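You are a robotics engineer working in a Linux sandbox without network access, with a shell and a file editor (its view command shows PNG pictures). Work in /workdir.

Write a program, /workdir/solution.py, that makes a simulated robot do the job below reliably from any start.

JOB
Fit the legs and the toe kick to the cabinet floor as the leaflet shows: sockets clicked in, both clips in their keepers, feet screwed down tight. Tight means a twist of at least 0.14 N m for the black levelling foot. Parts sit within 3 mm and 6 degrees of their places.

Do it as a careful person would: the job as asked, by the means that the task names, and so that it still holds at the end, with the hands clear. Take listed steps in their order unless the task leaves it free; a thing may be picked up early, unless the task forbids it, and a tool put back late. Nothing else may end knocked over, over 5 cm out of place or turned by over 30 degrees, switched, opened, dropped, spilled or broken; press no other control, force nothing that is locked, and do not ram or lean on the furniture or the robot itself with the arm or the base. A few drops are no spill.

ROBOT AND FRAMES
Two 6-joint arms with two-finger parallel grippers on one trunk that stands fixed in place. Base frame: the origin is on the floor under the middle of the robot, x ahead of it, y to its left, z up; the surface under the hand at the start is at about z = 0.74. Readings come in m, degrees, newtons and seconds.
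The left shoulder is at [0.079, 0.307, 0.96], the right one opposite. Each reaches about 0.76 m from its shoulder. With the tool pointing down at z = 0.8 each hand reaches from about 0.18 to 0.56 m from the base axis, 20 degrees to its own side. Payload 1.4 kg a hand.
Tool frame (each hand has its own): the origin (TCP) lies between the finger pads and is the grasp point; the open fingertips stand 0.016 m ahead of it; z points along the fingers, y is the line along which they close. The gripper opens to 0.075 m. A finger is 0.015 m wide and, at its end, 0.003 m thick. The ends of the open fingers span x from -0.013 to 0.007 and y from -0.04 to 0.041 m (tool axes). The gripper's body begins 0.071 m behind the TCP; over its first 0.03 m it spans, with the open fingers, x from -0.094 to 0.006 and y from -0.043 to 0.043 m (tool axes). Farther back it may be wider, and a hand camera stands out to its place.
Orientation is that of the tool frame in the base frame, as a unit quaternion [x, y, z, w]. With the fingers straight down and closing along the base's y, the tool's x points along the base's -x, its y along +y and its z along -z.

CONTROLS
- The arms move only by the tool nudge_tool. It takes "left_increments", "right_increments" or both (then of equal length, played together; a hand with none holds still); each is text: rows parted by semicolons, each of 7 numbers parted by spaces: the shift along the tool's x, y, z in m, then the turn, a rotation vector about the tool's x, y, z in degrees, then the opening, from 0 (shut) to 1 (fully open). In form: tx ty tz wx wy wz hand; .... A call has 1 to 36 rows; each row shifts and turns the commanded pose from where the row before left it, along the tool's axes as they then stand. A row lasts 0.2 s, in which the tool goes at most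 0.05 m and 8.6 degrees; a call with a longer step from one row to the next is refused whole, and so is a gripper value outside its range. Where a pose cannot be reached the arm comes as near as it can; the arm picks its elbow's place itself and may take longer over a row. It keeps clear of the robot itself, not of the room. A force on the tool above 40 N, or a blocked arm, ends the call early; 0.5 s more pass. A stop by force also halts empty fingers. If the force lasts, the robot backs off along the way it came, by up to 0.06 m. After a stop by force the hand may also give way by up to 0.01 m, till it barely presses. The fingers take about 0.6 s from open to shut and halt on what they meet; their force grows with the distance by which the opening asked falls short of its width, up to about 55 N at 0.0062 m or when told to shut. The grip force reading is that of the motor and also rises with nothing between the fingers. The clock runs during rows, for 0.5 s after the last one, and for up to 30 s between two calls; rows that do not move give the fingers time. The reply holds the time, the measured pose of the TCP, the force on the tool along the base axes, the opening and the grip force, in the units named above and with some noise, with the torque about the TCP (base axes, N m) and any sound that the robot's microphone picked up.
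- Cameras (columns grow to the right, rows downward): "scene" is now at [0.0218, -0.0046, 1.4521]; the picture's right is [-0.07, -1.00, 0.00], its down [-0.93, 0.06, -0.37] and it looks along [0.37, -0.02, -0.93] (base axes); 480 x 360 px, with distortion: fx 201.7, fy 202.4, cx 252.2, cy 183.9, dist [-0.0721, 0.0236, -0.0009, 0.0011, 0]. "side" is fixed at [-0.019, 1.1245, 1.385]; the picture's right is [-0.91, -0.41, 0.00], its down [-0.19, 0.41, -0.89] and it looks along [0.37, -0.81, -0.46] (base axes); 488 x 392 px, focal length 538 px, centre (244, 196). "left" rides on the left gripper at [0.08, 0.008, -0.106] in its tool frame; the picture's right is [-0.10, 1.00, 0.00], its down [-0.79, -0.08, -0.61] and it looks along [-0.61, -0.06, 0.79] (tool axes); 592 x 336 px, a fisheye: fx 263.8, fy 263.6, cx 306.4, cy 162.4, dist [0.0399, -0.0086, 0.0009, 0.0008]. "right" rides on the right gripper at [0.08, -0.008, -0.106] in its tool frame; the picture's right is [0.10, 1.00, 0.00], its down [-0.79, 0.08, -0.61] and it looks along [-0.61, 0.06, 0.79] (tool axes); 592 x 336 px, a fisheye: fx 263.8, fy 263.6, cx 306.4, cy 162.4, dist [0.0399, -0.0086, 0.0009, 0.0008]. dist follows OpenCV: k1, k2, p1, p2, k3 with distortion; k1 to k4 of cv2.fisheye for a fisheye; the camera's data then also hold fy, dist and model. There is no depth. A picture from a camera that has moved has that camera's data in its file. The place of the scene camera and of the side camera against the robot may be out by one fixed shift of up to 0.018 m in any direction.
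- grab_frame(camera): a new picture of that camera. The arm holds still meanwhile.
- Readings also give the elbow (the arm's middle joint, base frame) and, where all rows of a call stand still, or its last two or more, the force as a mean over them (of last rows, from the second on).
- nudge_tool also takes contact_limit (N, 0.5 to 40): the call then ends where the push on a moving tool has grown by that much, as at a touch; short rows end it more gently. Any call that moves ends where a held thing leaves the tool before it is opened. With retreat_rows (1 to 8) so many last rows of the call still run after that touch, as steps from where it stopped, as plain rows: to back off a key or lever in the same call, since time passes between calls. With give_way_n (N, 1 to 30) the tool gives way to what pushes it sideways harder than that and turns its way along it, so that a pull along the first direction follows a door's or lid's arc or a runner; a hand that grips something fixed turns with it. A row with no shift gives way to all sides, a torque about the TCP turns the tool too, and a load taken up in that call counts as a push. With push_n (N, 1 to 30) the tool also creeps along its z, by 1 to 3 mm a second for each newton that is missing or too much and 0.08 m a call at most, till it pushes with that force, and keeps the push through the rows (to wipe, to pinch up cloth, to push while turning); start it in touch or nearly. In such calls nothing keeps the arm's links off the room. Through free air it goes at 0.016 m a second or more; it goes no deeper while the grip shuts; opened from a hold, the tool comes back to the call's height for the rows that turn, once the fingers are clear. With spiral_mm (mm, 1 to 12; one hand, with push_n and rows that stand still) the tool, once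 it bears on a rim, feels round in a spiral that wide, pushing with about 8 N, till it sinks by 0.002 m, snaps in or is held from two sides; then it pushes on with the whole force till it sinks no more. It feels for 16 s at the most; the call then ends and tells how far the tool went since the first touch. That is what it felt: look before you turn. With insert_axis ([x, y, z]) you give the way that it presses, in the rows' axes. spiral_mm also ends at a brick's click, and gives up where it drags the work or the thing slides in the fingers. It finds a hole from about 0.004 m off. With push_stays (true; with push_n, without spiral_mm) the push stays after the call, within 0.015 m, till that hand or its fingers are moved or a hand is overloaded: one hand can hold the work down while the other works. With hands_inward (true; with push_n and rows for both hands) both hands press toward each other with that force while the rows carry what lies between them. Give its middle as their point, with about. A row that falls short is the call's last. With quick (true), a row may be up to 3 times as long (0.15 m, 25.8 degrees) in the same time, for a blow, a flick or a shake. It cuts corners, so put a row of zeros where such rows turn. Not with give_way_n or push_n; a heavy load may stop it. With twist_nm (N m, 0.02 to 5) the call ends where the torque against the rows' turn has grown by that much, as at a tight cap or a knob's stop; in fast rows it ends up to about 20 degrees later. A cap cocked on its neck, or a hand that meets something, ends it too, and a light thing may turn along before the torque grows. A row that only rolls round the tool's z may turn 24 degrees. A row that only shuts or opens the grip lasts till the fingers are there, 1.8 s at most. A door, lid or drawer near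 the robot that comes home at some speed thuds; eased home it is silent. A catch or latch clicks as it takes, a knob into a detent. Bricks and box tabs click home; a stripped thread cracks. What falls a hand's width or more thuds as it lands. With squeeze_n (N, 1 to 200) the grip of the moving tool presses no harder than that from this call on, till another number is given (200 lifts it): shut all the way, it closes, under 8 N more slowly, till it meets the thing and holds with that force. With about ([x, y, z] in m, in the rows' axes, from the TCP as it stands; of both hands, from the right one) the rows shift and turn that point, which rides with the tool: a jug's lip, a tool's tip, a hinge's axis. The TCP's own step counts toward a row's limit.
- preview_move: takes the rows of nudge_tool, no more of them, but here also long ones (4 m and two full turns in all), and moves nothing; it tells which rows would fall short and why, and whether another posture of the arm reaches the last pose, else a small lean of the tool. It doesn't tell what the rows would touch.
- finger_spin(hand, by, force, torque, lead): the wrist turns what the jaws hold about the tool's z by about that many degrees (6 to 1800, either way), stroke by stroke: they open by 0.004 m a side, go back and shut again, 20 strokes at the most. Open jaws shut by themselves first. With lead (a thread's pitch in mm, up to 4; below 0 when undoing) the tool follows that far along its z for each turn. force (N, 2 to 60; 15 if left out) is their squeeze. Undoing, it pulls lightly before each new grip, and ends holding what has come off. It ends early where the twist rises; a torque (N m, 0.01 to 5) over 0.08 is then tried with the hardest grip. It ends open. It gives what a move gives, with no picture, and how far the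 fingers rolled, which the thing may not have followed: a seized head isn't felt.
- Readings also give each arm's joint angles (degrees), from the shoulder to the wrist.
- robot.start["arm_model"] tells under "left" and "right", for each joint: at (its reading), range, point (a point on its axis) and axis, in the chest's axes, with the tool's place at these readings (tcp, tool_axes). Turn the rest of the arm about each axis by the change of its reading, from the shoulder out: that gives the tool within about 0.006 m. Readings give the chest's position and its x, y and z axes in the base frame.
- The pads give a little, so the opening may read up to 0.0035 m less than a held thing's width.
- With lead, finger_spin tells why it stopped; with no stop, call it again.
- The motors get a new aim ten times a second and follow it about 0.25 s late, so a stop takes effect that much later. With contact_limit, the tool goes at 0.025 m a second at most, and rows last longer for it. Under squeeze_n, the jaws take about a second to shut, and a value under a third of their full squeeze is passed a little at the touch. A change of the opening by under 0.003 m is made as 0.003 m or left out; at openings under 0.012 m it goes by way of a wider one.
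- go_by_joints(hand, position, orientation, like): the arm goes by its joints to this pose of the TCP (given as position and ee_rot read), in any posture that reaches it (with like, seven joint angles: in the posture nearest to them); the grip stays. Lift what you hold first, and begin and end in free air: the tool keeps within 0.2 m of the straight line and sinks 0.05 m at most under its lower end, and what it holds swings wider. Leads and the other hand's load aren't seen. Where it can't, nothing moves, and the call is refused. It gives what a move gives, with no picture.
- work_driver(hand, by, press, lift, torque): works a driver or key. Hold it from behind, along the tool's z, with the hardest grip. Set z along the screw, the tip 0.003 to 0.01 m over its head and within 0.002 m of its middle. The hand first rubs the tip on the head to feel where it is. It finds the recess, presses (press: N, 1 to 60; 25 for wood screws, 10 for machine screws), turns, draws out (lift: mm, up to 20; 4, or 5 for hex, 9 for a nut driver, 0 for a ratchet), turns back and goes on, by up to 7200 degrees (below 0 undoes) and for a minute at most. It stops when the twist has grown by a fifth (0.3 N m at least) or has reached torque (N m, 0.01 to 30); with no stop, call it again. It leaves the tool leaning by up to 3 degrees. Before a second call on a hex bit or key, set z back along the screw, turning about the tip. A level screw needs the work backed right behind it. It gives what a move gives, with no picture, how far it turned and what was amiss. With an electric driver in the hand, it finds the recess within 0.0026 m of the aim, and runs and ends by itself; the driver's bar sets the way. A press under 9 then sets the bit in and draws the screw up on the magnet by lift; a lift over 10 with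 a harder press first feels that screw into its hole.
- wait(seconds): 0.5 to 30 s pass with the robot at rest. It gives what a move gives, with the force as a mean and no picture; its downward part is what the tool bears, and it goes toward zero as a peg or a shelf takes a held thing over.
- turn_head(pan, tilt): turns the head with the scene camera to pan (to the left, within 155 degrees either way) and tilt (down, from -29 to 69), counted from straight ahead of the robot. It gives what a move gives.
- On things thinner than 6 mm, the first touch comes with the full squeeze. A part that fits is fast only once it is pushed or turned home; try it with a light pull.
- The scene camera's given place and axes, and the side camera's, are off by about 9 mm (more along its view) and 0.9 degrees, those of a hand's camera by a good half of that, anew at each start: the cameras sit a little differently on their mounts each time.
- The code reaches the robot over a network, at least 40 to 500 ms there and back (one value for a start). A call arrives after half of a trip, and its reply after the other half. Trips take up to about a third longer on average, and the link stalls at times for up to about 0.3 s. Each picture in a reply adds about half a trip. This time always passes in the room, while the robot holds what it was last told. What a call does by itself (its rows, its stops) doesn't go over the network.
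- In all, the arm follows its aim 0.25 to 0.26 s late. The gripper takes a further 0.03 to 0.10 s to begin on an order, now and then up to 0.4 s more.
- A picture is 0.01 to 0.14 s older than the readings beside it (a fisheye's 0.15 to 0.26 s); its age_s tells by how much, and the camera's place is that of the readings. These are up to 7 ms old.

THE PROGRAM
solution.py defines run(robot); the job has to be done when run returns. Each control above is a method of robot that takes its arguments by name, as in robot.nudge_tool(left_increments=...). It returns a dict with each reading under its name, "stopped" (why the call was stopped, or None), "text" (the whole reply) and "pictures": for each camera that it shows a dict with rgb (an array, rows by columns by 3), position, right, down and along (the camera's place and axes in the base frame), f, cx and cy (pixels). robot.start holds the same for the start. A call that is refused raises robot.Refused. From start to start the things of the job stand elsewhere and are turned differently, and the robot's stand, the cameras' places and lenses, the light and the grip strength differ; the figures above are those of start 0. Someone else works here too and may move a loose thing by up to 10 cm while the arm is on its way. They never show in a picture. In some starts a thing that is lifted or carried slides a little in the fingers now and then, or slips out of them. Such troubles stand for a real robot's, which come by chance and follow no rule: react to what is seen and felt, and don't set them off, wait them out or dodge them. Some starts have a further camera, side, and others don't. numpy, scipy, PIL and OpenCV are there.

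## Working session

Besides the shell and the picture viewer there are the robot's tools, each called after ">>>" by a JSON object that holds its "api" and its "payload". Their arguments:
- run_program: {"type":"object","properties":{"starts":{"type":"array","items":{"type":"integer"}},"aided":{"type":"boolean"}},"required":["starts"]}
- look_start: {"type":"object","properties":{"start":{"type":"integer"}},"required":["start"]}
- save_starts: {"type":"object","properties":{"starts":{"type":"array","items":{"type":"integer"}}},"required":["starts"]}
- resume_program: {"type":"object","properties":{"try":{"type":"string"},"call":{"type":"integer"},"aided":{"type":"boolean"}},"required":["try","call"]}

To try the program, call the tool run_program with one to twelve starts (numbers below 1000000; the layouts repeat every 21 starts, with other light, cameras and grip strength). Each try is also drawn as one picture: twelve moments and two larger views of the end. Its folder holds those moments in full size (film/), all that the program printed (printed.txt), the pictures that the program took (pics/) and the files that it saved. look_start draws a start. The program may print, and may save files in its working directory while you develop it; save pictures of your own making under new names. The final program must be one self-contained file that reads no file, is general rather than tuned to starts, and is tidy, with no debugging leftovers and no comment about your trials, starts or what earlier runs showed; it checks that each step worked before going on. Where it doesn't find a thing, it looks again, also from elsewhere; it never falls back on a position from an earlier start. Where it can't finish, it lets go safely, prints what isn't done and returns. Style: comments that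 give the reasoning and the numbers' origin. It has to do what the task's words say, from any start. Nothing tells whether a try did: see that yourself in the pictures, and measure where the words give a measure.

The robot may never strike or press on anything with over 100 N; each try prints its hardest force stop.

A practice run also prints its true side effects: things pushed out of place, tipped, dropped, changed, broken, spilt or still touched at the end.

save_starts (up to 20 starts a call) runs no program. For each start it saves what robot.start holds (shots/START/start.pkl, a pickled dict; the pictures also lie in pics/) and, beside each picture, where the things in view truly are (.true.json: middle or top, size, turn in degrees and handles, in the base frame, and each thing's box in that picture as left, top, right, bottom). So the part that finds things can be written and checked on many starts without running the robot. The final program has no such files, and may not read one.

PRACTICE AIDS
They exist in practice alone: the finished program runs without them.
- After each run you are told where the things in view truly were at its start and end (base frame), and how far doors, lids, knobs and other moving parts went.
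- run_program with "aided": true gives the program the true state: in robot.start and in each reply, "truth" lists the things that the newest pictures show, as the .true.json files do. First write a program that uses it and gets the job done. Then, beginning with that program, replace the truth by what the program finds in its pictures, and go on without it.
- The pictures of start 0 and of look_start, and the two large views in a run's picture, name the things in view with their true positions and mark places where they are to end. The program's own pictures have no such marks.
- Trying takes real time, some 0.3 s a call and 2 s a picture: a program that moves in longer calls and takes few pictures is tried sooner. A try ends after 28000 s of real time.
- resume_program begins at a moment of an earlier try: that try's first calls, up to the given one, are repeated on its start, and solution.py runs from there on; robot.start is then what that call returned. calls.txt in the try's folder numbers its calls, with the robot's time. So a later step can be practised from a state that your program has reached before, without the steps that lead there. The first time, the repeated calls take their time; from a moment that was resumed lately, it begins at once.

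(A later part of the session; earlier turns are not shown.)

```bash
cd /workdir; cat src/p3_vision.py; cat hooks.py; cat tp.py; cat g.sh; cat e7.py
```

```text
# ---------------------------------------------------------------------------------- pictures
# A tone is log brightness, log red/green and log blue/green. Counted from the tone of the
# green mat it hardly changes with light or camera. Middle and width of each class, measured:

TONES = np.array([[0, 0, 0], [0.45, 0.29, -0.18], [-0.85, 0.115, 0.135], [0, 0.11, 0.14],
                  [-0.4, -0.33, 0.52], [-0.5, 0.24, 0.11], [0.9, 0.13, 0.12], [-0.5, 0.115, 0.135]])
TONE_WIDTHS = np.array([[0.5, 0.05, 0.05], [0.5, 0.06, 0.08], [0.4, 0.05, 0.05], [0.35, 0.05, 0.05],
                        [0.7, 0.14, 0.13], [0.45, 0.05, 0.05], [0.3, 0.05, 0.06]])
# Colour differences are small but steady, so they weigh more in an edge than brightness.
TONE_WEIGHT = np.array([1, 2.5, 2], np.float32)
# Blur and rounded edges make every part look smaller by so many pixels all round.
ROUNDED = 0.35


def lookup(image, uv):
    """The image's values at an array of points."""
    flat = uv.reshape(-1, 2).astype(np.float32)
    rows = np.vstack([flat, np.zeros((-len(flat) % 512, 2), np.float32)]).reshape(-1, 512, 2)
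    values = cv2.remap(image, rows, None, cv2.INTER_LINEAR, borderMode=cv2.BORDER_REPLICATE)
    return values.reshape((-1,) + image.shape[2:])[:len(flat)].reshape(uv.shape[:-1] + image.shape[2:])


def disc(radius):
    return cv2.getStructuringElement(cv2.MORPH_ELLIPSE, (2 * radius + 1,) * 2)


def camera_pose(picture):
    u, _, vt = np.linalg.svd(np.c_[picture["right"], picture["down"], picture["along"]])
    pose = shift(picture["position"])
    pose[:3, :3] = u @ vt
    return pose


class View:
    """A picture with its lens. Given is the camera's pose as told, pose as calibrated."""

    def __init__(self, picture, mat=None):
        self.rgb = picture["rgb"].astype(np.float32)
        self.size = np.array(self.rgb.shape[1::-1])
        self.focal = np.array([picture["f"], picture.get("fy", picture["f"])])
        self.centre = np.array([picture["cx"], picture["cy"]])
        self.fisheye = picture.get("model") == "fisheye"
        self.dist = np.array(picture.get("dist", np.zeros(5)), float)
        self.pose = self.given = camera_pose(picture)

        logs = np.log(cv2.GaussianBlur(self.rgb, (0, 0), 0.6) + 8)
        tone = np.stack([logs.mean(-1), logs[..., 0] - logs[..., 1], logs[..., 2] - logs[..., 1]], -1)
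        self.tone = tone * TONE_WEIGHT
        tone[..., 1:] = cv2.GaussianBlur(tone[..., 1:], (0, 0), 0.7)
        red, blue = tone[::3, ::3, 1], tone[::3, ::3, 2]
        green = (red + blue < -0.14) & (np.abs(red - blue) < 0.22)
        # Close to the panel too little of the mat shows; then the camera's last value serves.
        self.mat = np.median(tone[::3, ::3][green], 0) if mat is None or green.mean() > 0.06 else mat
        tone -= self.mat
        odds = np.stack([-((tone - t.astype(np.float32)) ** 2) @ (0.5 / w ** 2).astype(np.float32)
                         for t, w in zip(TONES, TONE_WIDTHS)])
        odds = np.exp(np.maximum(odds - odds.max(0), -30))
        self.classes = odds / odds.sum(0)
        self.cache = {}

    def likeness(self, shape):
        return np.tensordot(shape.looks, self.classes, 1)

    def layers(self, shape, blur):
        """Tone, and likeness to the shape's colour as a fourth layer."""
        key = (shape.looks.tobytes(), blur)
        if key not in self.cache:
            self.cache[key] = (cv2.GaussianBlur(self.layers(shape, 0), (0, 0), blur) if blur
                               else np.dstack([self.tone, self.likeness(shape)]))
        return self.cache[key]

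    def pixels(self, points):
        """Where points of the camera's frame show."""
        k, xy = self.dist, points[..., :2]
        if self.fisheye:
            r = norm(xy) + 1e-12
            a = np.arctan2(r, points[..., 2])
            flat = xy * (a * np.polyval([*k[3::-1], 1], np.minimum(a * a, 2)) / r)[..., None]
        else:
            xy = xy / np.maximum(points[..., 2:], 0.05)
            r2 = np.minimum((xy ** 2).sum(-1, keepdims=True), 2.5)
            flat = xy * (np.polyval([k[4], k[1], k[0], 1], r2) + 2 * xy @ k[[3, 2], None]) \
                + r2 * k[[3, 2]]
        return flat * self.focal + self.centre

    def rays(self, uv):
        """Unit rays through pixels, in the camera's frame."""
        wanted = (uv - self.centre) / self.focal
        flat = wanted
        for _ in range(6):
            r = norm(flat)[..., None] + 1e-12
            ray = np.concatenate([flat * np.sin(r) / r, np.cos(r)] if self.fisheye
                                 else [flat, np.ones_like(r)], -1)
            flat = flat + wanted - (self.pixels(ray) - self.centre) / self.focal
        return unit(ray)

    def show(self, points):
        """Where points of the base frame show."""
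        return self.pixels(carry(inverse(self.pose), points))

    def on_level(self, uv, z):
        """Where the rays through pixels meet a level plane."""
        rays = self.rays(uv) @ self.pose[:3, :3].T
        return self.pose[:3, 3] + rays * (z - self.pose[2, 3]) / np.minimum(rays[..., 2:], -0.02)

    def inside(self, uv, margin=4):
        within = np.all((uv > margin) & (uv < self.size - 1 - margin), -1)
        # The fisheye's picture circle ends about 290 px from its centre.
        return within & (norm(uv - self.centre) < 289 - margin) if self.fisheye else within

    def silhouette(self, shape, X, corner=(0, 0), size=None):
        """Mask of a shape at X (camera frame), in the whole picture or a window of it."""
        mask = np.zeros(tuple(self.size if size is None else size)[::-1], np.uint8)
        for solid in shape.solids:
            points = carry(X, solid.points)
            uv = self.pixels(points[points[:, 2] > 0]) - corner
            if len(uv) > 2:
                cv2.fillConvexPoly(mask, cv2.convexHull(np.round(uv * 8).astype(np.int32)), 1, shift=3)
        return mask

    def cover(self, bodies, margin):
        """Mask of what the bodies cover, with a margin of some pixels."""
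        if "rays" not in self.cache:
            self.cache["rays"] = self.rays(np.dstack(np.meshgrid(*(np.arange(0.5, n, 2) for n in self.size))))
        rays = self.cache["rays"]
        mask = np.uint8(cast(bodies, rays.reshape(-1, 3))[2] >= 0).reshape(rays.shape[:2])
        return cv2.dilate(np.kron(mask, np.ones((2, 2), np.uint8)), disc(margin)) > 0


class Outline:
    """Points on the edges that a shape at X (camera frame) shows among other bodies."""

    def __init__(self, view, shape, X, others, clear):
        R, eye = X[:3, :3], inverse(X)[:3, 3]
        step = max(2 * norm(carry(X, shape.middle)) / view.focal[0], shape.radius / 70)
        runs = [run for solid in shape.solids for run in solid.edges(eye, step)]
        local, tangent = (np.vstack(part) for part in zip(*runs))
        points = carry(X, local)
        uv = view.pixels(points)
        m = view.inside(uv) & (points[:, 2] > 0.02)
        local, tangent, points, uv = local[m], tangent[m], points[m], uv[m]
        along = (view.pixels(points + 1e-4 * tangent @ R.T) - uv) / 1e-4
        weight = np.minimum(norm(along) * step / 2, 2)
        along = unit(along)
        across = along[:, ::-1] * [1, -1]

        # A ray just to either side tells whether the edge is seen, and what meets there.
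        rays = view.rays(np.vstack([uv + across / 4, uv - across / 4]))
        depth, stuff, who, normal = (a.reshape((2, len(uv)) + a.shape[1:])
                                     for a in cast([(shape, X), *others], rays))
        distance = norm(points)
        pixel = distance / view.focal[0]
        same = stuff[0] == stuff[1]
        seen = (depth.min(0) > distance - 4 * pixel) \
            & ((who == 0) & (np.abs(depth - distance) < 6 * pixel)).any(0) \
            & ~(same & ((normal[0] * normal[1]).sum(-1) > 0.9) & (np.ptp(depth, axis=0) < 0.004))
        # What stands in front is not known exactly, so keep some pixels clear of it.
        k = np.flatnonzero(seen)
        around = np.vstack([uv[k] + clear * v[k] for v in (across, -across, along, -along)])
        seen[k] = cast(others, view.rays(around))[0].reshape(4, -1).min(0) > distance[k] - 0.004

        # Against the unknown background the shape's own colour has to end; between two known
        # stuffs the tone has to step their way; at a crease any step will do, but counts less.
        contrast = (TONES[stuff[0]] - TONES[stuff[1]]) * TONE_WEIGHT
        self.inward = ((who[1] < 0).astype(float) - (who[0] < 0))[seen]
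        self.own = ((who[0] == 0).astype(float) - (who[1] == 0))[seen]
        self.signed = (norm(contrast) > 0.55)[seen] & (self.inward == 0)
        self.contrast = unit(contrast)[seen]
        self.weight = weight[seen] * np.where(self.signed | (self.inward != 0), 1, 0.4)
        self.uv, self.across, self.local = uv[seen], across[seen], local[seen]
        # How each point moves in the picture with a twist of the shape.
        slide = np.stack([view.pixels(points[seen] + 1e-5 * axis) - self.uv for axis in R.T], -1) / 1e-5
        self.motion = np.concatenate([slide, np.cross(self.local[:, None], slide)], -1)
        self.normal_motion = np.einsum("ni,nik->nk", self.across, self.motion)

    def evidence(self, steps, some=slice(None)):
        """How well steps of the four layers, across the edge, suit the points."""
        size = norm(steps[..., :3])
        signed = 1.5 * (steps[..., :3] * self.contrast[some]).sum(-1) - 0.5 * size
        inward = self.inward[some]
        return np.where(inward != 0, size * np.clip(3 * steps[..., 3] * inward, 0, 1),
                        np.where(self.signed[some], np.maximum(signed, 0), size))

    def snap(self, view, shape, reach):
        """Offset to the best edge within reach of each point, and its strength from 0 to 1."""
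        at = np.arange(-reach - 1, reach + 1.01, 0.25)
        uv = self.uv + at[:, None, None] * self.across
        along = self.across[:, ::-1] * [1, -1]

        def steps(image):
            profile = sum(lookup(image, uv + k * along) for k in (-1, 0, 1)) / 3
            return profile[8:] - profile[:-8]

        at, e = at[4:-4, None], self.evidence(steps(view.layers(shape, 0)))
        peak = np.zeros(e.shape, bool)
        peak[1:-1] = (e[1:-1] >= e[:-2]) & (e[1:-1] > e[2:])
        value = peak * e / (e + 0.15) * np.exp(-0.5 * (at / reach) ** 2)
        best = value.argmax(0), np.arange(len(self.uv))
        # The logarithm pulls an edge to its dark side, so the place comes from plain values.
        plain = steps(view.rgb)
        plain = (plain * unit(plain[best])).sum(-1) * (np.abs(at - at[best[0], 0]) < 1.01)
        top = np.maximum(plain - 0.7 * plain.max(0), 0) + 1e-9
        offset = (top * at).sum(0) / top.sum(0) - ROUNDED * self.own
        return offset, (value[best] > 0) * e[best] ** 2 / (e[best] ** 2 + 0.012)


class Fit:
    """The pose X (camera frame) near a guess at which a shape's outline suits the picture.

    Quality is the share of the outline that lies on edges, support that share's length in
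    points, info the inverse covariance that the picture alone gives.
    """

    def __init__(self, view, shape, guess, cov, others=(), clear=2, seed=0):
        self.view, self.shape, self.guess, self.cov = view, shape, guess, cov
        self.others, self.clear = others, clear
        values, vectors = np.linalg.eigh(cov)
        # The search runs in z, which is counted in standard deviations of the guess.
        self.scale = vectors * np.sqrt(np.maximum(values, 0))
        self.quality = self.support = self.score = 0
        self.info = np.zeros((6, 6))
        if self.move(np.zeros(6)) and self.search(np.random.default_rng(seed)):
            self.refine()

    def move(self, z):
        self.z, self.X = z, self.guess @ twist(self.scale @ z)
        self.outline = Outline(self.view, self.shape, self.X, self.others, self.clear)
        return len(self.outline.uv) >= 10

    def search(self, rng):
        """Random search, coarse to fine, on ever less blurred pictures."""
        o = self.outline
        moves = o.normal_motion @ self.scale
        values, axes = np.linalg.eigh(moves.T @ (moves * o.weight[:, None]) / o.weight.sum())
        pixels = np.sqrt(np.maximum(values, 1e-9))
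        reach, count = 1.3 * pixels[-1], 800
        while reach > 1:
            o = self.outline
            blur = float(np.clip(np.round(reach / 2) / 2, 1, 4))
            image = self.view.layers(self.shape, blur)
            some = slice(None, None, 1 + len(o.uv) // 150)
            motion, side = (o.motion[some] @ self.scale).reshape(-1, 6).T, blur * o.across[some]

            def value(dz):
                uv = o.uv[some] + (dz @ motion).reshape(len(dz), -1, 2)
                e = o.evidence(lookup(image, uv + side) - lookup(image, uv - side), some)
                return (e / (e + 0.25)) @ o.weight[some] / o.weight[some].sum() \
                    - 0.004 * ((self.z + dz) ** 2).sum(1)

            width = np.minimum(1.2, reach / pixels) * (pixels > blur / 2)
            tries = np.vstack([np.zeros(6), rng.normal(size=(count, 6)) * width @ axes.T])
            for narrow in (1, 0.5):
                best = tries[np.argsort(-value(tries))[:6]]
                near = rng.normal(size=(180, 6)) * np.minimum(width, narrow * blur / pixels) @ axes.T
                tries = np.vstack([best, np.repeat(best, 30, 0) + near])
            if not self.move(self.z + tries[value(tries).argmax()]):
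                return False
            reach, count = reach / 3, 250
        return True

    def refine(self):
        """Robust least squares on the distances to the nearest edges."""
        for reach in (2.5, 1.75, 1.75):
            o = self.outline
            offset, strength = o.snap(self.view, self.shape, reach)
            moves, dz = o.normal_motion @ self.scale, np.zeros(6)
            for width in (1.5, 1, 0.7, 0.7):
                w = 1.5 * o.weight * strength / (1 + ((offset - moves @ dz) / width) ** 2) ** 2
                dz = np.linalg.solve(moves.T @ (moves * w[:, None]) + np.eye(6),
                                     moves.T @ (w * offset) - self.z)
            if reach < 2 and np.abs(moves @ dz).max() < 0.4:
                self.z = self.z + dz
                self.X = self.guess @ twist(self.scale @ self.z)
                break
            if not self.move(self.z + dz):
                return
        self.support = o.weight @ (strength * np.exp(-0.5 * ((offset - moves @ dz) / 0.8) ** 2))
        self.quality = self.support / o.weight.sum()
        self.score = self.quality - 0.003 * self.z @ self.z
        self.info = o.normal_motion.T @ (o.normal_motion * w[:, None])

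    def colours(self):
        """Of the pixels that the shape should cover: the share that has its colours, the share
        that nothing hides, and how much of their shading its faces explain."""
        view, shape = self.view, self.shape
        uv = np.argwhere(view.silhouette(shape, self.X))[:, ::-1]
        uv = uv[view.inside(uv)]
< truncated lines 290-300 >
... Pixels on the outline are mixed with the background and say nothing of the shading.
        pure = (right > 0.9) & (cv2.erode(view.silhouette(shape, self.X), disc(2))[uv[seen, 1], uv[seen, 0]] > 0)
        faces, light = np.c_[normal[seen][pure], np.ones(pure.sum())], tone[pure, 0]
        shading = 1 - (light - faces @ np.linalg.lstsq(faces, light, rcond=None)[0]).var() / (light.var() + 1e-4) \
            if pure.sum() > 30 else 0
        return right.mean(), seen.sum() / (who == 0).sum(), shading

    def scanned(self, changes):
        """This fit, or a better one after one of some changes to its pose: those that move too
        little of the outline for the search to notice. It has to gain some edge points."""
        def gain(change):
            outline = Outline(self.view, self.shape, self.X @ change, self.others, self.clear)
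            if len(outline.uv) < 10:
                return -np.inf
            offset, strength = outline.snap(self.view, self.shape, 1.75)
            return outline.weight @ (strength * np.exp(-0.5 * (offset / 0.8) ** 2) - 0.4)

        if not len(changes):
            return self
        best = max(changes, key=gain)
        if gain(best) < gain(LEVEL) + GAIN:
            return self
        fit = Fit(self.view, self.shape, self.X @ best, self.cov / 4, self.others, self.clear)
        fit.cov = self.cov
        return fit if fit.quality > self.quality - 0.03 else self

    def narrowed(self):
        """What is left of the guess's covariance; neighbouring points share their errors."""
        return np.linalg.solve(self.cov @ self.info / 3 + np.eye(6), self.cov)

GAIN = 2

def best_fit(view, shape, guess, cov, others=(), clear=2, enough=0.62):
    """A fit that is repeated with other random draws unless it is plainly good."""
    fits = []
    while len(fits) < 3 and not (fits and max(f.score for f in fits) > enough):
        fits.append(Fit(view, shape, guess, cov, others, clear, seed=len(fits)))
    return max(fits, key=lambda f: f.score)
# ---- development hooks
import time as _time, pickle as _pickle, json as _json, glob as _glob, os as _os, traceback as _tb
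np.set_printoptions(precision=1,suppress=True,linewidth=220)
_LOG=open('log.txt','w',buffering=1); _T0=_time.time(); _ST=int(_os.getcwd().split('start')[-1].split('_')[0])
def log(*a): print('%4.0f'%(_time.time()-_T0),*a,file=_LOG)
def kname(n): return [k for k in('socket','foot','clip','board','panel','leg') if k in n][0].replace('board','toe kick')
def yaw(X): return np.degrees(np.arctan2(X[1,0],X[0,0]))
def fmt(X): return '%s %s'%(np.round(X[:3,3]*1000,1),np.round(np.degrees(Rotation.from_matrix(X[:3,:3]).as_rotvec()),1))
_CENTRE={'socket':5.5,'leg':39,'foot':15.5}
class Dev:
    t=0; truth=[]; pics=0; calls=0; scene=None; last=None
def truth0():
    T={}
    for f in _glob.glob(f'/workdir/shots/{_ST%21}/pics/*.true.json'):
        for t in _json.load(open(f))['things']: T[(t['name'],tuple(t['centre']))]=t
    return list(T.values())
def versus(t,tr):
    if not tr: return '%s %s t%.0f'%(t.kind.name,np.round(t.middle*1000).astype(int),tilt(t.pose))
    u=min(tr,key=lambda u:norm(u['centre']-t.middle)); per=360/len(t.kind.alike); dy=(yaw(t.pose)-u['yaw']+per/2)%per-per/2
    return '%s%s %s y%.0f t%.0f/%d d%.2f'%(t.kind.name,'' if kname(u['name'])==t.kind.name else '!='+kname(u['name']),np.round((t.middle-u['centre'])*1000).astype(int),dy if per>20 else 0,tilt(t.pose),u['tilt'],t.seen_from)
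def panel_versus(S,tr):
    for u in tr:
        if 'panel' in u['name']: return 'panel err %s %.1f'%(np.round((S.panel[:3,3]-u['centre'])*1000-[0,0,9],1),(yaw(S.panel)-u['yaw']+180)%360-180)
def draw(v,bodies,s=2):
    im=cv2.resize((255*(v.rgb[:,:,::-1]/255.)**0.7).astype('uint8'),None,fx=s,fy=s,interpolation=cv2.INTER_CUBIC)
    for i,(sh,X) in enumerate(bodies):
        if sh in (HOUSING,PLATFORM): continue
        for p in Outline(v,sh,X,bodies[:i]+bodies[i+1:],1).uv: cv2.circle(im,tuple(int(a) for a in np.round((p+.5)*s-.5)),int(s>=4),(0,0,255),-1)
    return np.ascontiguousarray(im[::-1,::-1] if v.fisheye else im)
def state(S):
    import copy
    c=S.calibration
    return dict(cal=dict(c.__dict__),mat=S.mat,fixed=S.fixed,mats=dict(S.mats),
      things=[(t.kind.name,t.X,t.cov,t.seen_from,None if t.holder is None else 'panel' if t.holder is c else t.holder.name) for t in S.things],done=[t.done for t in S.things],
      arms={n:{k:v for k,v in a.__dict__.items() if k!='scene'} for n,a in S.arms.items()})
def restore(S,d):
    S.calibration.__dict__.update(d['cal']); S.mat,S.fixed,S.mats=d['mat'],d['fixed'],d['mats']; K={k.name:k for k in(*SMALL_KINDS,BOARDS)}; S.things=[]
    for n,a in d['arms'].items(): S.arms[n].__dict__.update(a)
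    for k,X,cov,sf,h in d['things']:
        t=Thing(K[k],X,cov,sf); t.holder=None if h is None else S.calibration if h=='panel' else S.arms[h]; S.things.append(t)
    for t,x in zip(S.things,d.get('done',[])): t.done=x
def dump(o,name):
    import gzip
    with gzip.open(name,'wb',1) as f: _pickle.dump(o,f)
def undump(name):
    import gzip
    return _pickle.load(gzip.open(name,'rb'))
class Spy:
    def __init__(s,robot): s.r=robot; s.start=robot.start; s.Refused=robot.Refused; Dev.truth=robot.start.get('truth',[])
    def __getattr__(s,name):
        def f(**k):
            r=getattr(s.r,name)(**k); Dev.calls+=1
            if name=='grab_frame': Dev.pic=r['pictures'][k['camera']]; Dev.truth=r.get('truth',[])
            if name!='grab_frame': Dev.t=r.get('t',0)
            extra=[l for l in r['text'].split('\n') if not l.startswith(('t:','left_','right_','left joints','right joints','chest','head pan','stops so far'))]
            if extra and name!='grab_frame': log('  call',Dev.calls,name,{a:b for a,b in k.items() if 'incr' not in a},' | '.join(extra)[:400])
            return r
        return f
def wrap(cls,name):
    def deco(g):
        old=getattr(cls,name); setattr(cls,name,lambda *a,**k:g(old,*a,**k))
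    return deco
@wrap(Scene,'picture')
def _(old,S,name):
    v=old(S,name); Dev.pics+=1; Dev.scene=S
    d=state(S); d['mat']=d['fixed']=None
    dump(dict(pic=Dev.pic,name=name,state=d,truth=Dev.truth),'v%03d.gz'%Dev.pics); log('picture',Dev.pics,name,'call',Dev.calls); return v
@wrap(Calibration,'learn')
def _(old,c,predict,view,fit):
    X,cov=c.expect(predict,view); old(c,predict,view,fit)
    log('  learn',predict.__name__,'q%.2f s%.2f n%.0f'%(fit.quality,fit.score,fit.support),fmt(inverse(X)@fit.X),'off',c.offsets(view.name) if view.name in SIDES else '',panel_versus(Dev.scene,Dev.truth) if c.panel is not None else '')
@wrap(Scene,'see')
def _(old,S,view,thing,*a,**k):
    X=thing.pose; r=old(S,view,thing,*a,**k); f=Dev.last
    log('  see',r,'q%.2f s%.2f n%.0f c%.2f'%(f.quality,f.score,f.support,f.colours()[0] if f.support else 0),fmt(inverse(X)@thing.pose),versus(thing,Dev.truth)); return r
@wrap(Scene,'add')
def _(old,S,thing):
    old(S,thing)
    if thing.seen_from<0.6 or thing.kind is BOARDS: log('  add',versus(thing,Dev.truth))
_best_fit=best_fit
def best_fit(*a,**k):
    Dev.last=_best_fit(*a,**k); return Dev.last
def guarded(f):
    def run(robot):
        try: f(Spy(robot))
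        except Exception: log(_tb.format_exc()); print(_tb.format_exc()[-300:])
    return run
@wrap(Arm,'settle')
def _(old,A,goal,point=PAD,*a,**k):
    n=Dev.calls; r=old(A,goal,point,*a,**k); o=A.off(goal,point); log('  settle',r,Dev.calls-n,o[:3]*1000,np.degrees(o[3:])); return r
def _planned(old,S,*a):
    t0=_time.time(); m=old(S,*a); kind=m.thing.kind; hp=lambda M:'lean%.0f room%.0f roll%.0f'%(180-tilt(M),joint_room(m.arm.joints_at(M)),m.arm.joints_at(M)[5])
    log('plan',kind.name,np.round(m.thing.middle*1000).astype(int),m.arm.name,'c%.1f g%d w%.1f'%(m.cost,m.index[1],kind.costs[m.index[1]]),hp(m.pick),'->',hp(m.place),np.round(m.target[:3,3]*1000).astype(int),'final' if m.final else 'STAGE','%.1fs'%(_time.time()-t0)); return m
wrap(Planner,'plan')(_planned); wrap(Planner,'plan_aside')(_planned)
def checkpoint(S,name=''):
    dump(state(S),'cp_%d.gz'%Dev.calls); log('CHECKPOINT',name,Dev.calls)
def resumed(robot,run,call,cls=None):
    S=(cls or Job)(robot); restore(S,undump(f'/workdir/runs/{run}/cp_{call}.gz')); Dev.scene=S; Dev.calls=call; return S
def stat(A,goal,thing,tag):
    o=A.off(goal,thing.X[:3,3]); log(tag,'off',o[:3]*1000,np.degrees(o[3:]),'F',A.force,'w%.1f'%(A.width*1000),'aim-read',(A.aim-A.read_pose)[:3,3]*1000)
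def true_in(t,seat):
    P=[u for u in Dev.truth if 'panel' in u['name']]; 
    if not P or not Dev.truth: return 'no truth'
    P=P[0]; u=min(Dev.truth,key=lambda u:norm(u['centre']-t.middle)); S=Dev.scene
    F=shift(np.add(P['centre'],[0,0,.009]))@rot(2,np.clip((yaw(S.panel)-P['yaw']+180)%360-180,-.5,.5)+P['yaw'])@seat
    c={'socket':(0,0,5.5),'leg':(0,0,39),'foot':(0,0,15.5),'clip':(0,-11,10),'toe kick':(0,4,42.5)}[t.kind.name]; per=360/len(t.kind.alike)
    return 'TRUE %s y%.0f t%d'%(carry(inverse(F),u['centre'])*1000-c,(u['yaw']-yaw(F)+per/2)%per-per/2,u['tilt'])
def rel(t,seat):
    S=Dev.scene; X=min(inverse(S.panel@seat)@t.pose@t.kind.alike,key=lambda X:gap(X,LEVEL)[1]); return fmt(X)+' '+true_in(t,seat)
def seat_of(t): return min(Dev.scene.seats(t.kind),key=lambda X:norm(((Dev.scene.panel@X)[:3,3]-t.pose[:3,3])[:2]))
def read_rel(t): return fmt(min(inverse(Dev.scene.panel@seat_of(t))@t.pose@t.kind.alike,key=lambda X:gap(X,LEVEL)[1]))
@wrap(Arm,'work')
def _(old,A,*a,**k):
    r=old(A,*a,**k); log('>>   work',Dev.calls,read_rel(A.load) if A.load else '','F',A.force,'T',np.round(r[A.name+'_ft_torque'],2).tolist(),'w%.1f'%(A.width*1000)); return r
@wrap(Job,'watch')
def _(old,S,t):
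    try: return old(S,t)
    finally: log('>> watch',Dev.pics,'q%.2f'%Dev.last.quality,rel(t,seat_of(t)))
@wrap(Job,'lower')
def _(old,S,t,most):
    A=t.holder; o=A.send; z=[]
    def send(*a,**k):
        r=o(*a,**k); z.append((round(A.pose[2,3]*1000,1),round(A.force[2],1))); return r
    A.send=send; old(S,t,most); del A.send; log('>> lower',' '.join('%.1f:%.1f'%p for p in z),read_rel(t))
@wrap(Job,'step')
def _(old,S,kind,seat):
    checkpoint(S); log('== STEP',kind.name,np.round((S.panel@seat)[:2,3]*1000),'call',Dev.calls,'t%.0f'%Dev.t,'cpu%.0f'%_time.process_time()); old(S,kind,seat)
    t=S.in_seat(kind,seat); log('== result',kind.name,t and t.done,t and rel(t,seat))
@wrap(Job,'note')
def _(old,S,trouble):
    log('!! TROUBLE',trouble,'call',Dev.calls,'pic',Dev.pics,' '.join(f.name for f in _tb.extract_tb(trouble.__traceback__) if f.name not in('_','<lambda>','_planned'))); checkpoint(S); old(S,trouble)
    Dev.troubles=getattr(Dev,'troubles',0)+1
    if Dev.troubles>=MAX_TROUBLES: raise RuntimeError('too many troubles')
MAX_TROUBLES=7
@wrap(Job,'begin')
def _(old,S):
    old(S); tr=truth0(); dump(state(S),'survey.gz'); log('== survey',panel_versus(S,tr),len(S.things),[k.name for k in S.missing()],'; '.join(versus(t,tr) for t in S.things))
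@wrap(Job,'stroke')
def _(old,S,sweep,h):
    r=old(S,sweep,h); log('>> stroke',sweep.arm.name,sweep.headings[[0,-1]],'lean%.0f'%(180-tilt(sweep.grasp)),r[0],'%.0f h%.1f'%(r[1],r[2]*1000)); return r
@wrap(Job,'measure')
def _(old,S,t,v):
    r=old(S,t,v); log('>> measure',Dev.pics,r,'q%.2f'%Dev.last.quality,rel(t,seat_of(t))); return r
@wrap(Job,'check_board')
def _(old,S,t,seat):
    old(S,t,seat); log('>> check_board',t.done,rel(t,seat))
@wrap(Job,'grasp')
def _(old,S,m,*a):
    old(S,m,*a); log('>> grasped',m.thing.kind.name,'w%.1f'%(m.arm.width*1000),'call',Dev.calls)
_run=run
run=guarded(_run)
def go_on(robot,name,call):
    S=resumed(robot,name,call); S.work()
    for arm in S.arms.values(): arm.park()
from rv import *
import time
def hp(M,arm):
    q=arm.joints_at(M); return 'lean%.0f room%.0f roll%.0f'%(180-tilt(M),joint_room(q),q[5])
for run in sys.argv[1:]:
    S=Planner(Fake()); restore(S,undump(rdir(run)+'/survey.gz')); print('=====',run,S.panel[:2,3]*1000,yaw(S.panel))
    for a in S.arms.values(): a.joints=joints_for(a.side,a.home); a.read_pose=a.home
    for kind in (SOCKETS,LEGS,BOARDS,CLIPS,FEET):
        for seat in sorted(S.seats(kind),key=lambda X:-(S.panel@X)[0,3]):
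            out=[];t0=time.time()
            for _ in range(4):
                try: m=S.plan(kind,S.panel@seat)
                except Trouble as e:
                    out.append('FAIL '+str(e))
                    if S.loose(kind): t=S.loose(kind)[0]; out.append(str(t.middle*1000)); t.put(S.panel@seat); t.hand_to(S.calibration)
                    break
                out.append('%s c%.1f w%d %s -> %s%s'%(m.arm.name[0],m.cost,kind.costs[m.index[1]],hp(m.pick,m.arm),hp(m.place,m.arm),'' if m.final else ' at %s'%np.round(m.target[:2,3]*100).astype(int)))
                m.thing.put(m.target)
                if m.final: m.thing.hand_to(S.calibration); break
            if len(out)>1 or m.cost>8 or os.environ.get('V'): print(kind.name,np.round((S.panel@seat)[:2,3]*100).astype(int),' | '.join(out),'%.1fs'%(time.time()-t0))
#!/bin/bash
# g.sh [run] [pattern]: marked lines of the newest (or given) run
r=${1:-$(ls runs | sort | tail -1)}
for d in runs/$r*; do echo "== $d"; grep -E "${2:->>|call [0-9]+ [nfw]|Trace|Error|Trouble|CHECK}" $d/log.txt | sed 's/  */ /g; s/\[ /[/g; s/ \]/]/g' | cut -c1-${W:-200} | tail -${N:-150}; done
@guarded
def run(robot):
    d=undump('/workdir/runs/031_start4/v025.gz'); S=Job(robot); restore(S,d['state']); s=undump('/workdir/runs/031_start4/survey.gz'); S.mat,S.fixed=s['mat'],s['fixed']; Dev.scene=S
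    A=S.arms['right']; A.read(robot.start)
    rng=np.random.default_rng(0); P=mm(0,0,30); out=[]
    def step(kind,goal):
        off=A.off(goal,P)
        if kind=='A': A.send([A.nudged(off,P)],rest=1)
        if kind=='B':
            J=jacobian(A.side,A.joints,P); W=np.diag([1000]*3+[57.3*0.8]*3); lam=57.3*1.5
            dq=np.linalg.solve(J.T@W@W@J+lam**2*np.eye(6),J.T@W@W@off)
            A.send([A.nudged(J@dq,P)],rest=1)
        if kind=='R':
            aim=A.nudged(off,P); A.send([shift(0.007*UP)@aim]*2+[shift(0.0035*UP)@aim,aim],rest=1)
        if kind=='Q':
            aim=A.nudged(off,P); q=joints_for(A.side,shift(0.007*UP)@aim)+[0.5,0,0,0,-1.4,1.5]; up=tool_at(A.side,q)
            A.send([up]*2+between(up,aim,2),rest=1)
        if kind=='D':
            aim=A.nudged(off,P); q=joints_for(A.side,aim); e=np.array([0.3,0.5,-0.8,1.0,-0.8,1.2])
            A.send([tool_at(A.side,q+a*e) for a in (1,1,-0.85,-0.85,0.7,0.7,-0.55,-0.55,0.4,0.4,0)],rest=1)
    for pi,base in enumerate([hand_pose((0.5,-0.3,0.88),0,15),hand_pose((0.36,-0.2,0.9),60,0),hand_pose((0.57,-0.15,0.9),20,30)]):
        A.travel(base)
        for trial in range(4):
            goal=shift(mm(*rng.normal(size=2)*3,-12))@base
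            for kind in 'ABRQD':
                A.send([shift(mm(*rng.normal(size=2)*8,15))@A.as_read(base),A.as_read(base)],rest=1); row=[]
                for k in range(4):
                    step(kind,goal); row.append(A.off(goal,P))
                out.append((pi,kind,np.array(row)))
    dump(out,'out.gz')
```

```bash
cd /workdir; cat rv.py; cat t33.py; python3 t33.py 2>&1 | tail -30; sed -n 286,302p src/p3_vision.py
```

```text
# replay helper: scene + view of picture n of a run
import sys,os,glob
os.environ['OMP_NUM_THREADS']='1'
from mont import mont
_src=open('/workdir/core.py').read(); _h=open('/workdir/hooks.py').read()
_h=_h.replace("_LOG=open('log.txt','w',buffering=1)","import sys; _LOG=sys.stdout").replace("_ST=int(_os.getcwd().split('start')[-1].split('_')[0])","_ST=0")
_h=_h.replace("@wrap(Scene,'picture')\n","")
exec(compile(_src,'core.py','exec')); exec(compile(_h,'hooks.py','exec'))
class Fake:
    start={f'{n}_{k}':v for n in SIDES for k,v in(('position',[0,0,0]),('ee_rot',[0,0,0,1]),('joint angles',[0]*7),('gripper_width',0),('ft_torque',[0]*3),('force',[0]*3))}
    start['pictures']={n:dict(right=[1,0,0],down=[0,1,0],along=[0,0,1],position=[0,0,0]) for n in SIDES}
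    def grab_frame(s,camera): return {'pictures':{camera:s.pic}}
def rdir(run): return glob.glob(f'/workdir/runs/{run}*')[0] if not os.path.isdir(f'/workdir/runs/{run}') else f'/workdir/runs/{run}'
def replay(run,n,cls=None):
    d=undump(rdir(run)+'/v%03d.gz'%n); f=Fake(); f.pic=d['pic']; S=(cls or globals().get("Job",Planner))(f); restore(S,d['state'])
    if os.path.exists(rdir(run)+'/survey.gz'):
        s=undump(rdir(run)+'/survey.gz'); S.mat,S.fixed=s['mat'],s['fixed']
    for a in S.arms.values(): a.call=lambda *a,**k:None; a.mount=inverse(a.read_pose)@camera_pose(d['pic'])
    S.calibration.moved=lambda *a:None
    Dev.truth=d['truth']; Dev.scene=S
    return S,S.picture(d['name'])
def label(im,t): cv2.putText(im,str(t),(4,16),0,0.55,(0,255,255),2); return im
if __name__=='__main__':
    run=sys.argv[1]; ims=[]; s=float(os.environ.get('S',1.3)); raw=os.environ.get('RAW')
    for n in sys.argv[2:]:
        S,v=replay(run,int(n))
        if not raw and v.name in SIDES:
            log=lambda *a:None
            S.see_panel(v)
            for t in S.things:
                if t.holder is S.arms[v.name]: S.see(v,t,spread(2,3))
        im=draw(v,[] if raw=='2' else S.bodies(v),s)
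        if os.environ.get('CROP'):
            x,y,w,h=[int(float(a)*s) for a in os.environ['CROP'].split(',')]; im=np.ascontiguousarray(im[y:y+h,x:x+w])
        ims.append(label(im,n))
    cv2.imwrite('/workdir/tmp/a.png',mont(ims,int(os.environ.get('C',2))))
from rv import *
import json
for s in range(21):
    T={}
    for f in glob.glob(f'/workdir/shots/{s}/pics/*.true.json'):
        for t in json.load(open(f))['things']: T[(t['name'],tuple(t['centre']))]=t
    out=[]
    for t in T.values():
        c=np.array(t['centre']); r=min(norm(c[:2]-shoulder(k)[:2]) for k in(1,-1))
        if 'panel' in t['name']: P=t; continue
        if r>0.62 or c[0]<0.25: out.append((r,'%s(%d,%d) r%d y%d t%d'%(kname(t['name']),c[0]*1000,c[1]*1000,r*1000,t['yaw'],t['tilt'])))
    print(s,len(T),'panel',P['centre'][:2],P['yaw'],'; '.join(o for r,o in sorted(out,reverse=True)))
0 16 panel [0.513, -0.071] -95.0 socket(785,-345) r726 y161 t0; foot(698,61) r681 y177 t0; clip(680,-411) r629 y116 t0
1 16 panel [0.448, 0.055] -86.0 leg(732,-266) r672 y-26 t0; foot(639,60) r626 y21 t0; leg(684,356) r626 y-36 t0; clip(666,449) r624 y136 t0; leg(249,-212) r208 y28 t0
2 16 panel [0.414, 0.094] 90.0 leg(682,429) r635 y-175 t0; foot(247,508) r279 y-140 t45; socket(208,-102) r247 y68 t0; toe kick(217,145) r220 y-80 t0; socket(227,-268) r170 y96 t0
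3 16 panel [0.46, 0.04] -90.0 socket(716,-294) r656 y66 t0
4 16 panel [0.47, -0.078] -92.0 leg(736,-221) r680 y-172 t0
5 16 panel [0.514, 0.037] -91.0 socket(793,-238) r735 y17 t0; socket(712,-312) r652 y-3 t0; socket(689,-145) r647 y125 t0; leg(666,-434) r620 y-156 t0
6 16 panel [0.449, 0.066] -84.0 foot(713,291) r653 y-1 t0
7 16 panel [0.466, -0.081] -89.0 clip(682,-356) r624 y88 t0
8 16 panel [0.403, 0.046] -87.0 toe kick(207,35) r303 y92 t0; socket(235,-357) r184 y-167 t0
9 16 panel [0.489, -0.064] -93.0 leg(722,-457) r680 y-126 t0; foot(726,293) r666 y103 t0
10 16 panel [0.508, 0.037] -94.0 foot(713,307) r653 y-102 t0; socket(692,-328) r632 y-88 t0
11 16 panel [0.418, 0.02] -91.0 leg(684,317) r624 y95 t0; toe kick(237,33) r320 y95 t0; socket(217,-215) r178 y-108 t0
12 16 panel [0.452, -0.064] 89.0 foot(237,225) r192 y71 t0; socket(243,-257) r187 y-161 t0
13 16 panel [0.519, 0.038] -92.0 socket(763,-252) r704 y-4 t0; leg(701,109) r668 y-44 t0; socket(694,-119) r659 y-67 t0; foot(679,341) r620 y-70 t0
14 16 panel [0.525, 0.102] 85.0 clip(804,373) r747 y98 t0; socket(781,-167) r733 y-1 t0; clip(697,-261) r638 y129 t0
15 16 panel [0.458, 0.022] -94.0 socket(641,-24) r643 y77 t0
16 16 panel [0.462, -0.073] -85.0 socket(739,-431) r691 y51 t0
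17 16 panel [0.41, 0.09] -90.0 foot(681,360) r623 y-6 t0; leg(236,587) r336 y38 t0; toe kick(244,56) r305 y93 t0; socket(218,-211) r181 y46 t0
18 16 panel [0.41, 0.04] -90.0 clip(709,-275) r649 y-18 t0; leg(674,411) r623 y-47 t0; foot(225,505) r263 y146 t0; toe kick(188,118) r222 y-88 t0; leg(240,-173) r220 y-56 t0; leg(196,421) r182 y-167 t0; socket(211,-245) r160 y-21 t0
19 16 panel [0.414, -0.046] -90.0 toe kick(230,58) r295 y-91 t0; socket(209,-204) r177 y-45 t0; foot(193,315) r133 y105 t0
20 16 panel [0.541, -0.022] 92.0 
        that nothing hides, and how much of their shading its faces explain."""
        view, shape = self.view, self.shape
        uv = np.argwhere(view.silhouette(shape, self.X))[:, ::-1]
        uv = uv[view.inside(uv)]
        uv = uv[::1 + len(uv) // 900]
        rays = view.rays(uv.astype(float))
        depth, stuff, who, normal = cast([(shape, self.X)], rays)
        seen = (who == 0) & (depth < cast(self.others, rays)[0] + 0.002)
        if seen.sum() < 8:
            return 0, 0, 0
        classes, tone = (layer[uv[seen, 1], uv[seen, 0]] for layer in (view.classes.transpose(1, 2, 0), view.tone))
        # Only where the shape has several stuffs does it matter which lies where.
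        right = np.where(stuff[seen] == WOOD, classes[:, WOOD] + 0.4 * classes[:, BROWN],
                         classes @ shape.looks - shape.looks[WOOD] * classes[:, WOOD])
        # Pixels on the outline are mixed with the background and say nothing of the shading.
        pure = (right > 0.9) & (cv2.erode(view.silhouette(shape, self.X), disc(2))[uv[seen, 1], uv[seen, 0]] > 0)
        faces, light = np.c_[normal[seen][pure], np.ones(pure.sum())], tone[pure, 0]
```

```bash
cd /workdir; python3 -c "
import cv2,numpy as np,glob
ims=[cv2.resize(cv2.imread(glob.glob(f'shots/{s}/pics/*scene.png')[0])[40:300,40:440],None,fx=2,fy=2,interpolation=cv2.INTER_CUBIC) for s in (0,5,14,18)]
cv2.imwrite('tmp/a.png',np.vstack([np.hstack(ims[:2]),np.hstack(ims[2:])]))"
```

```text
(no output)
```

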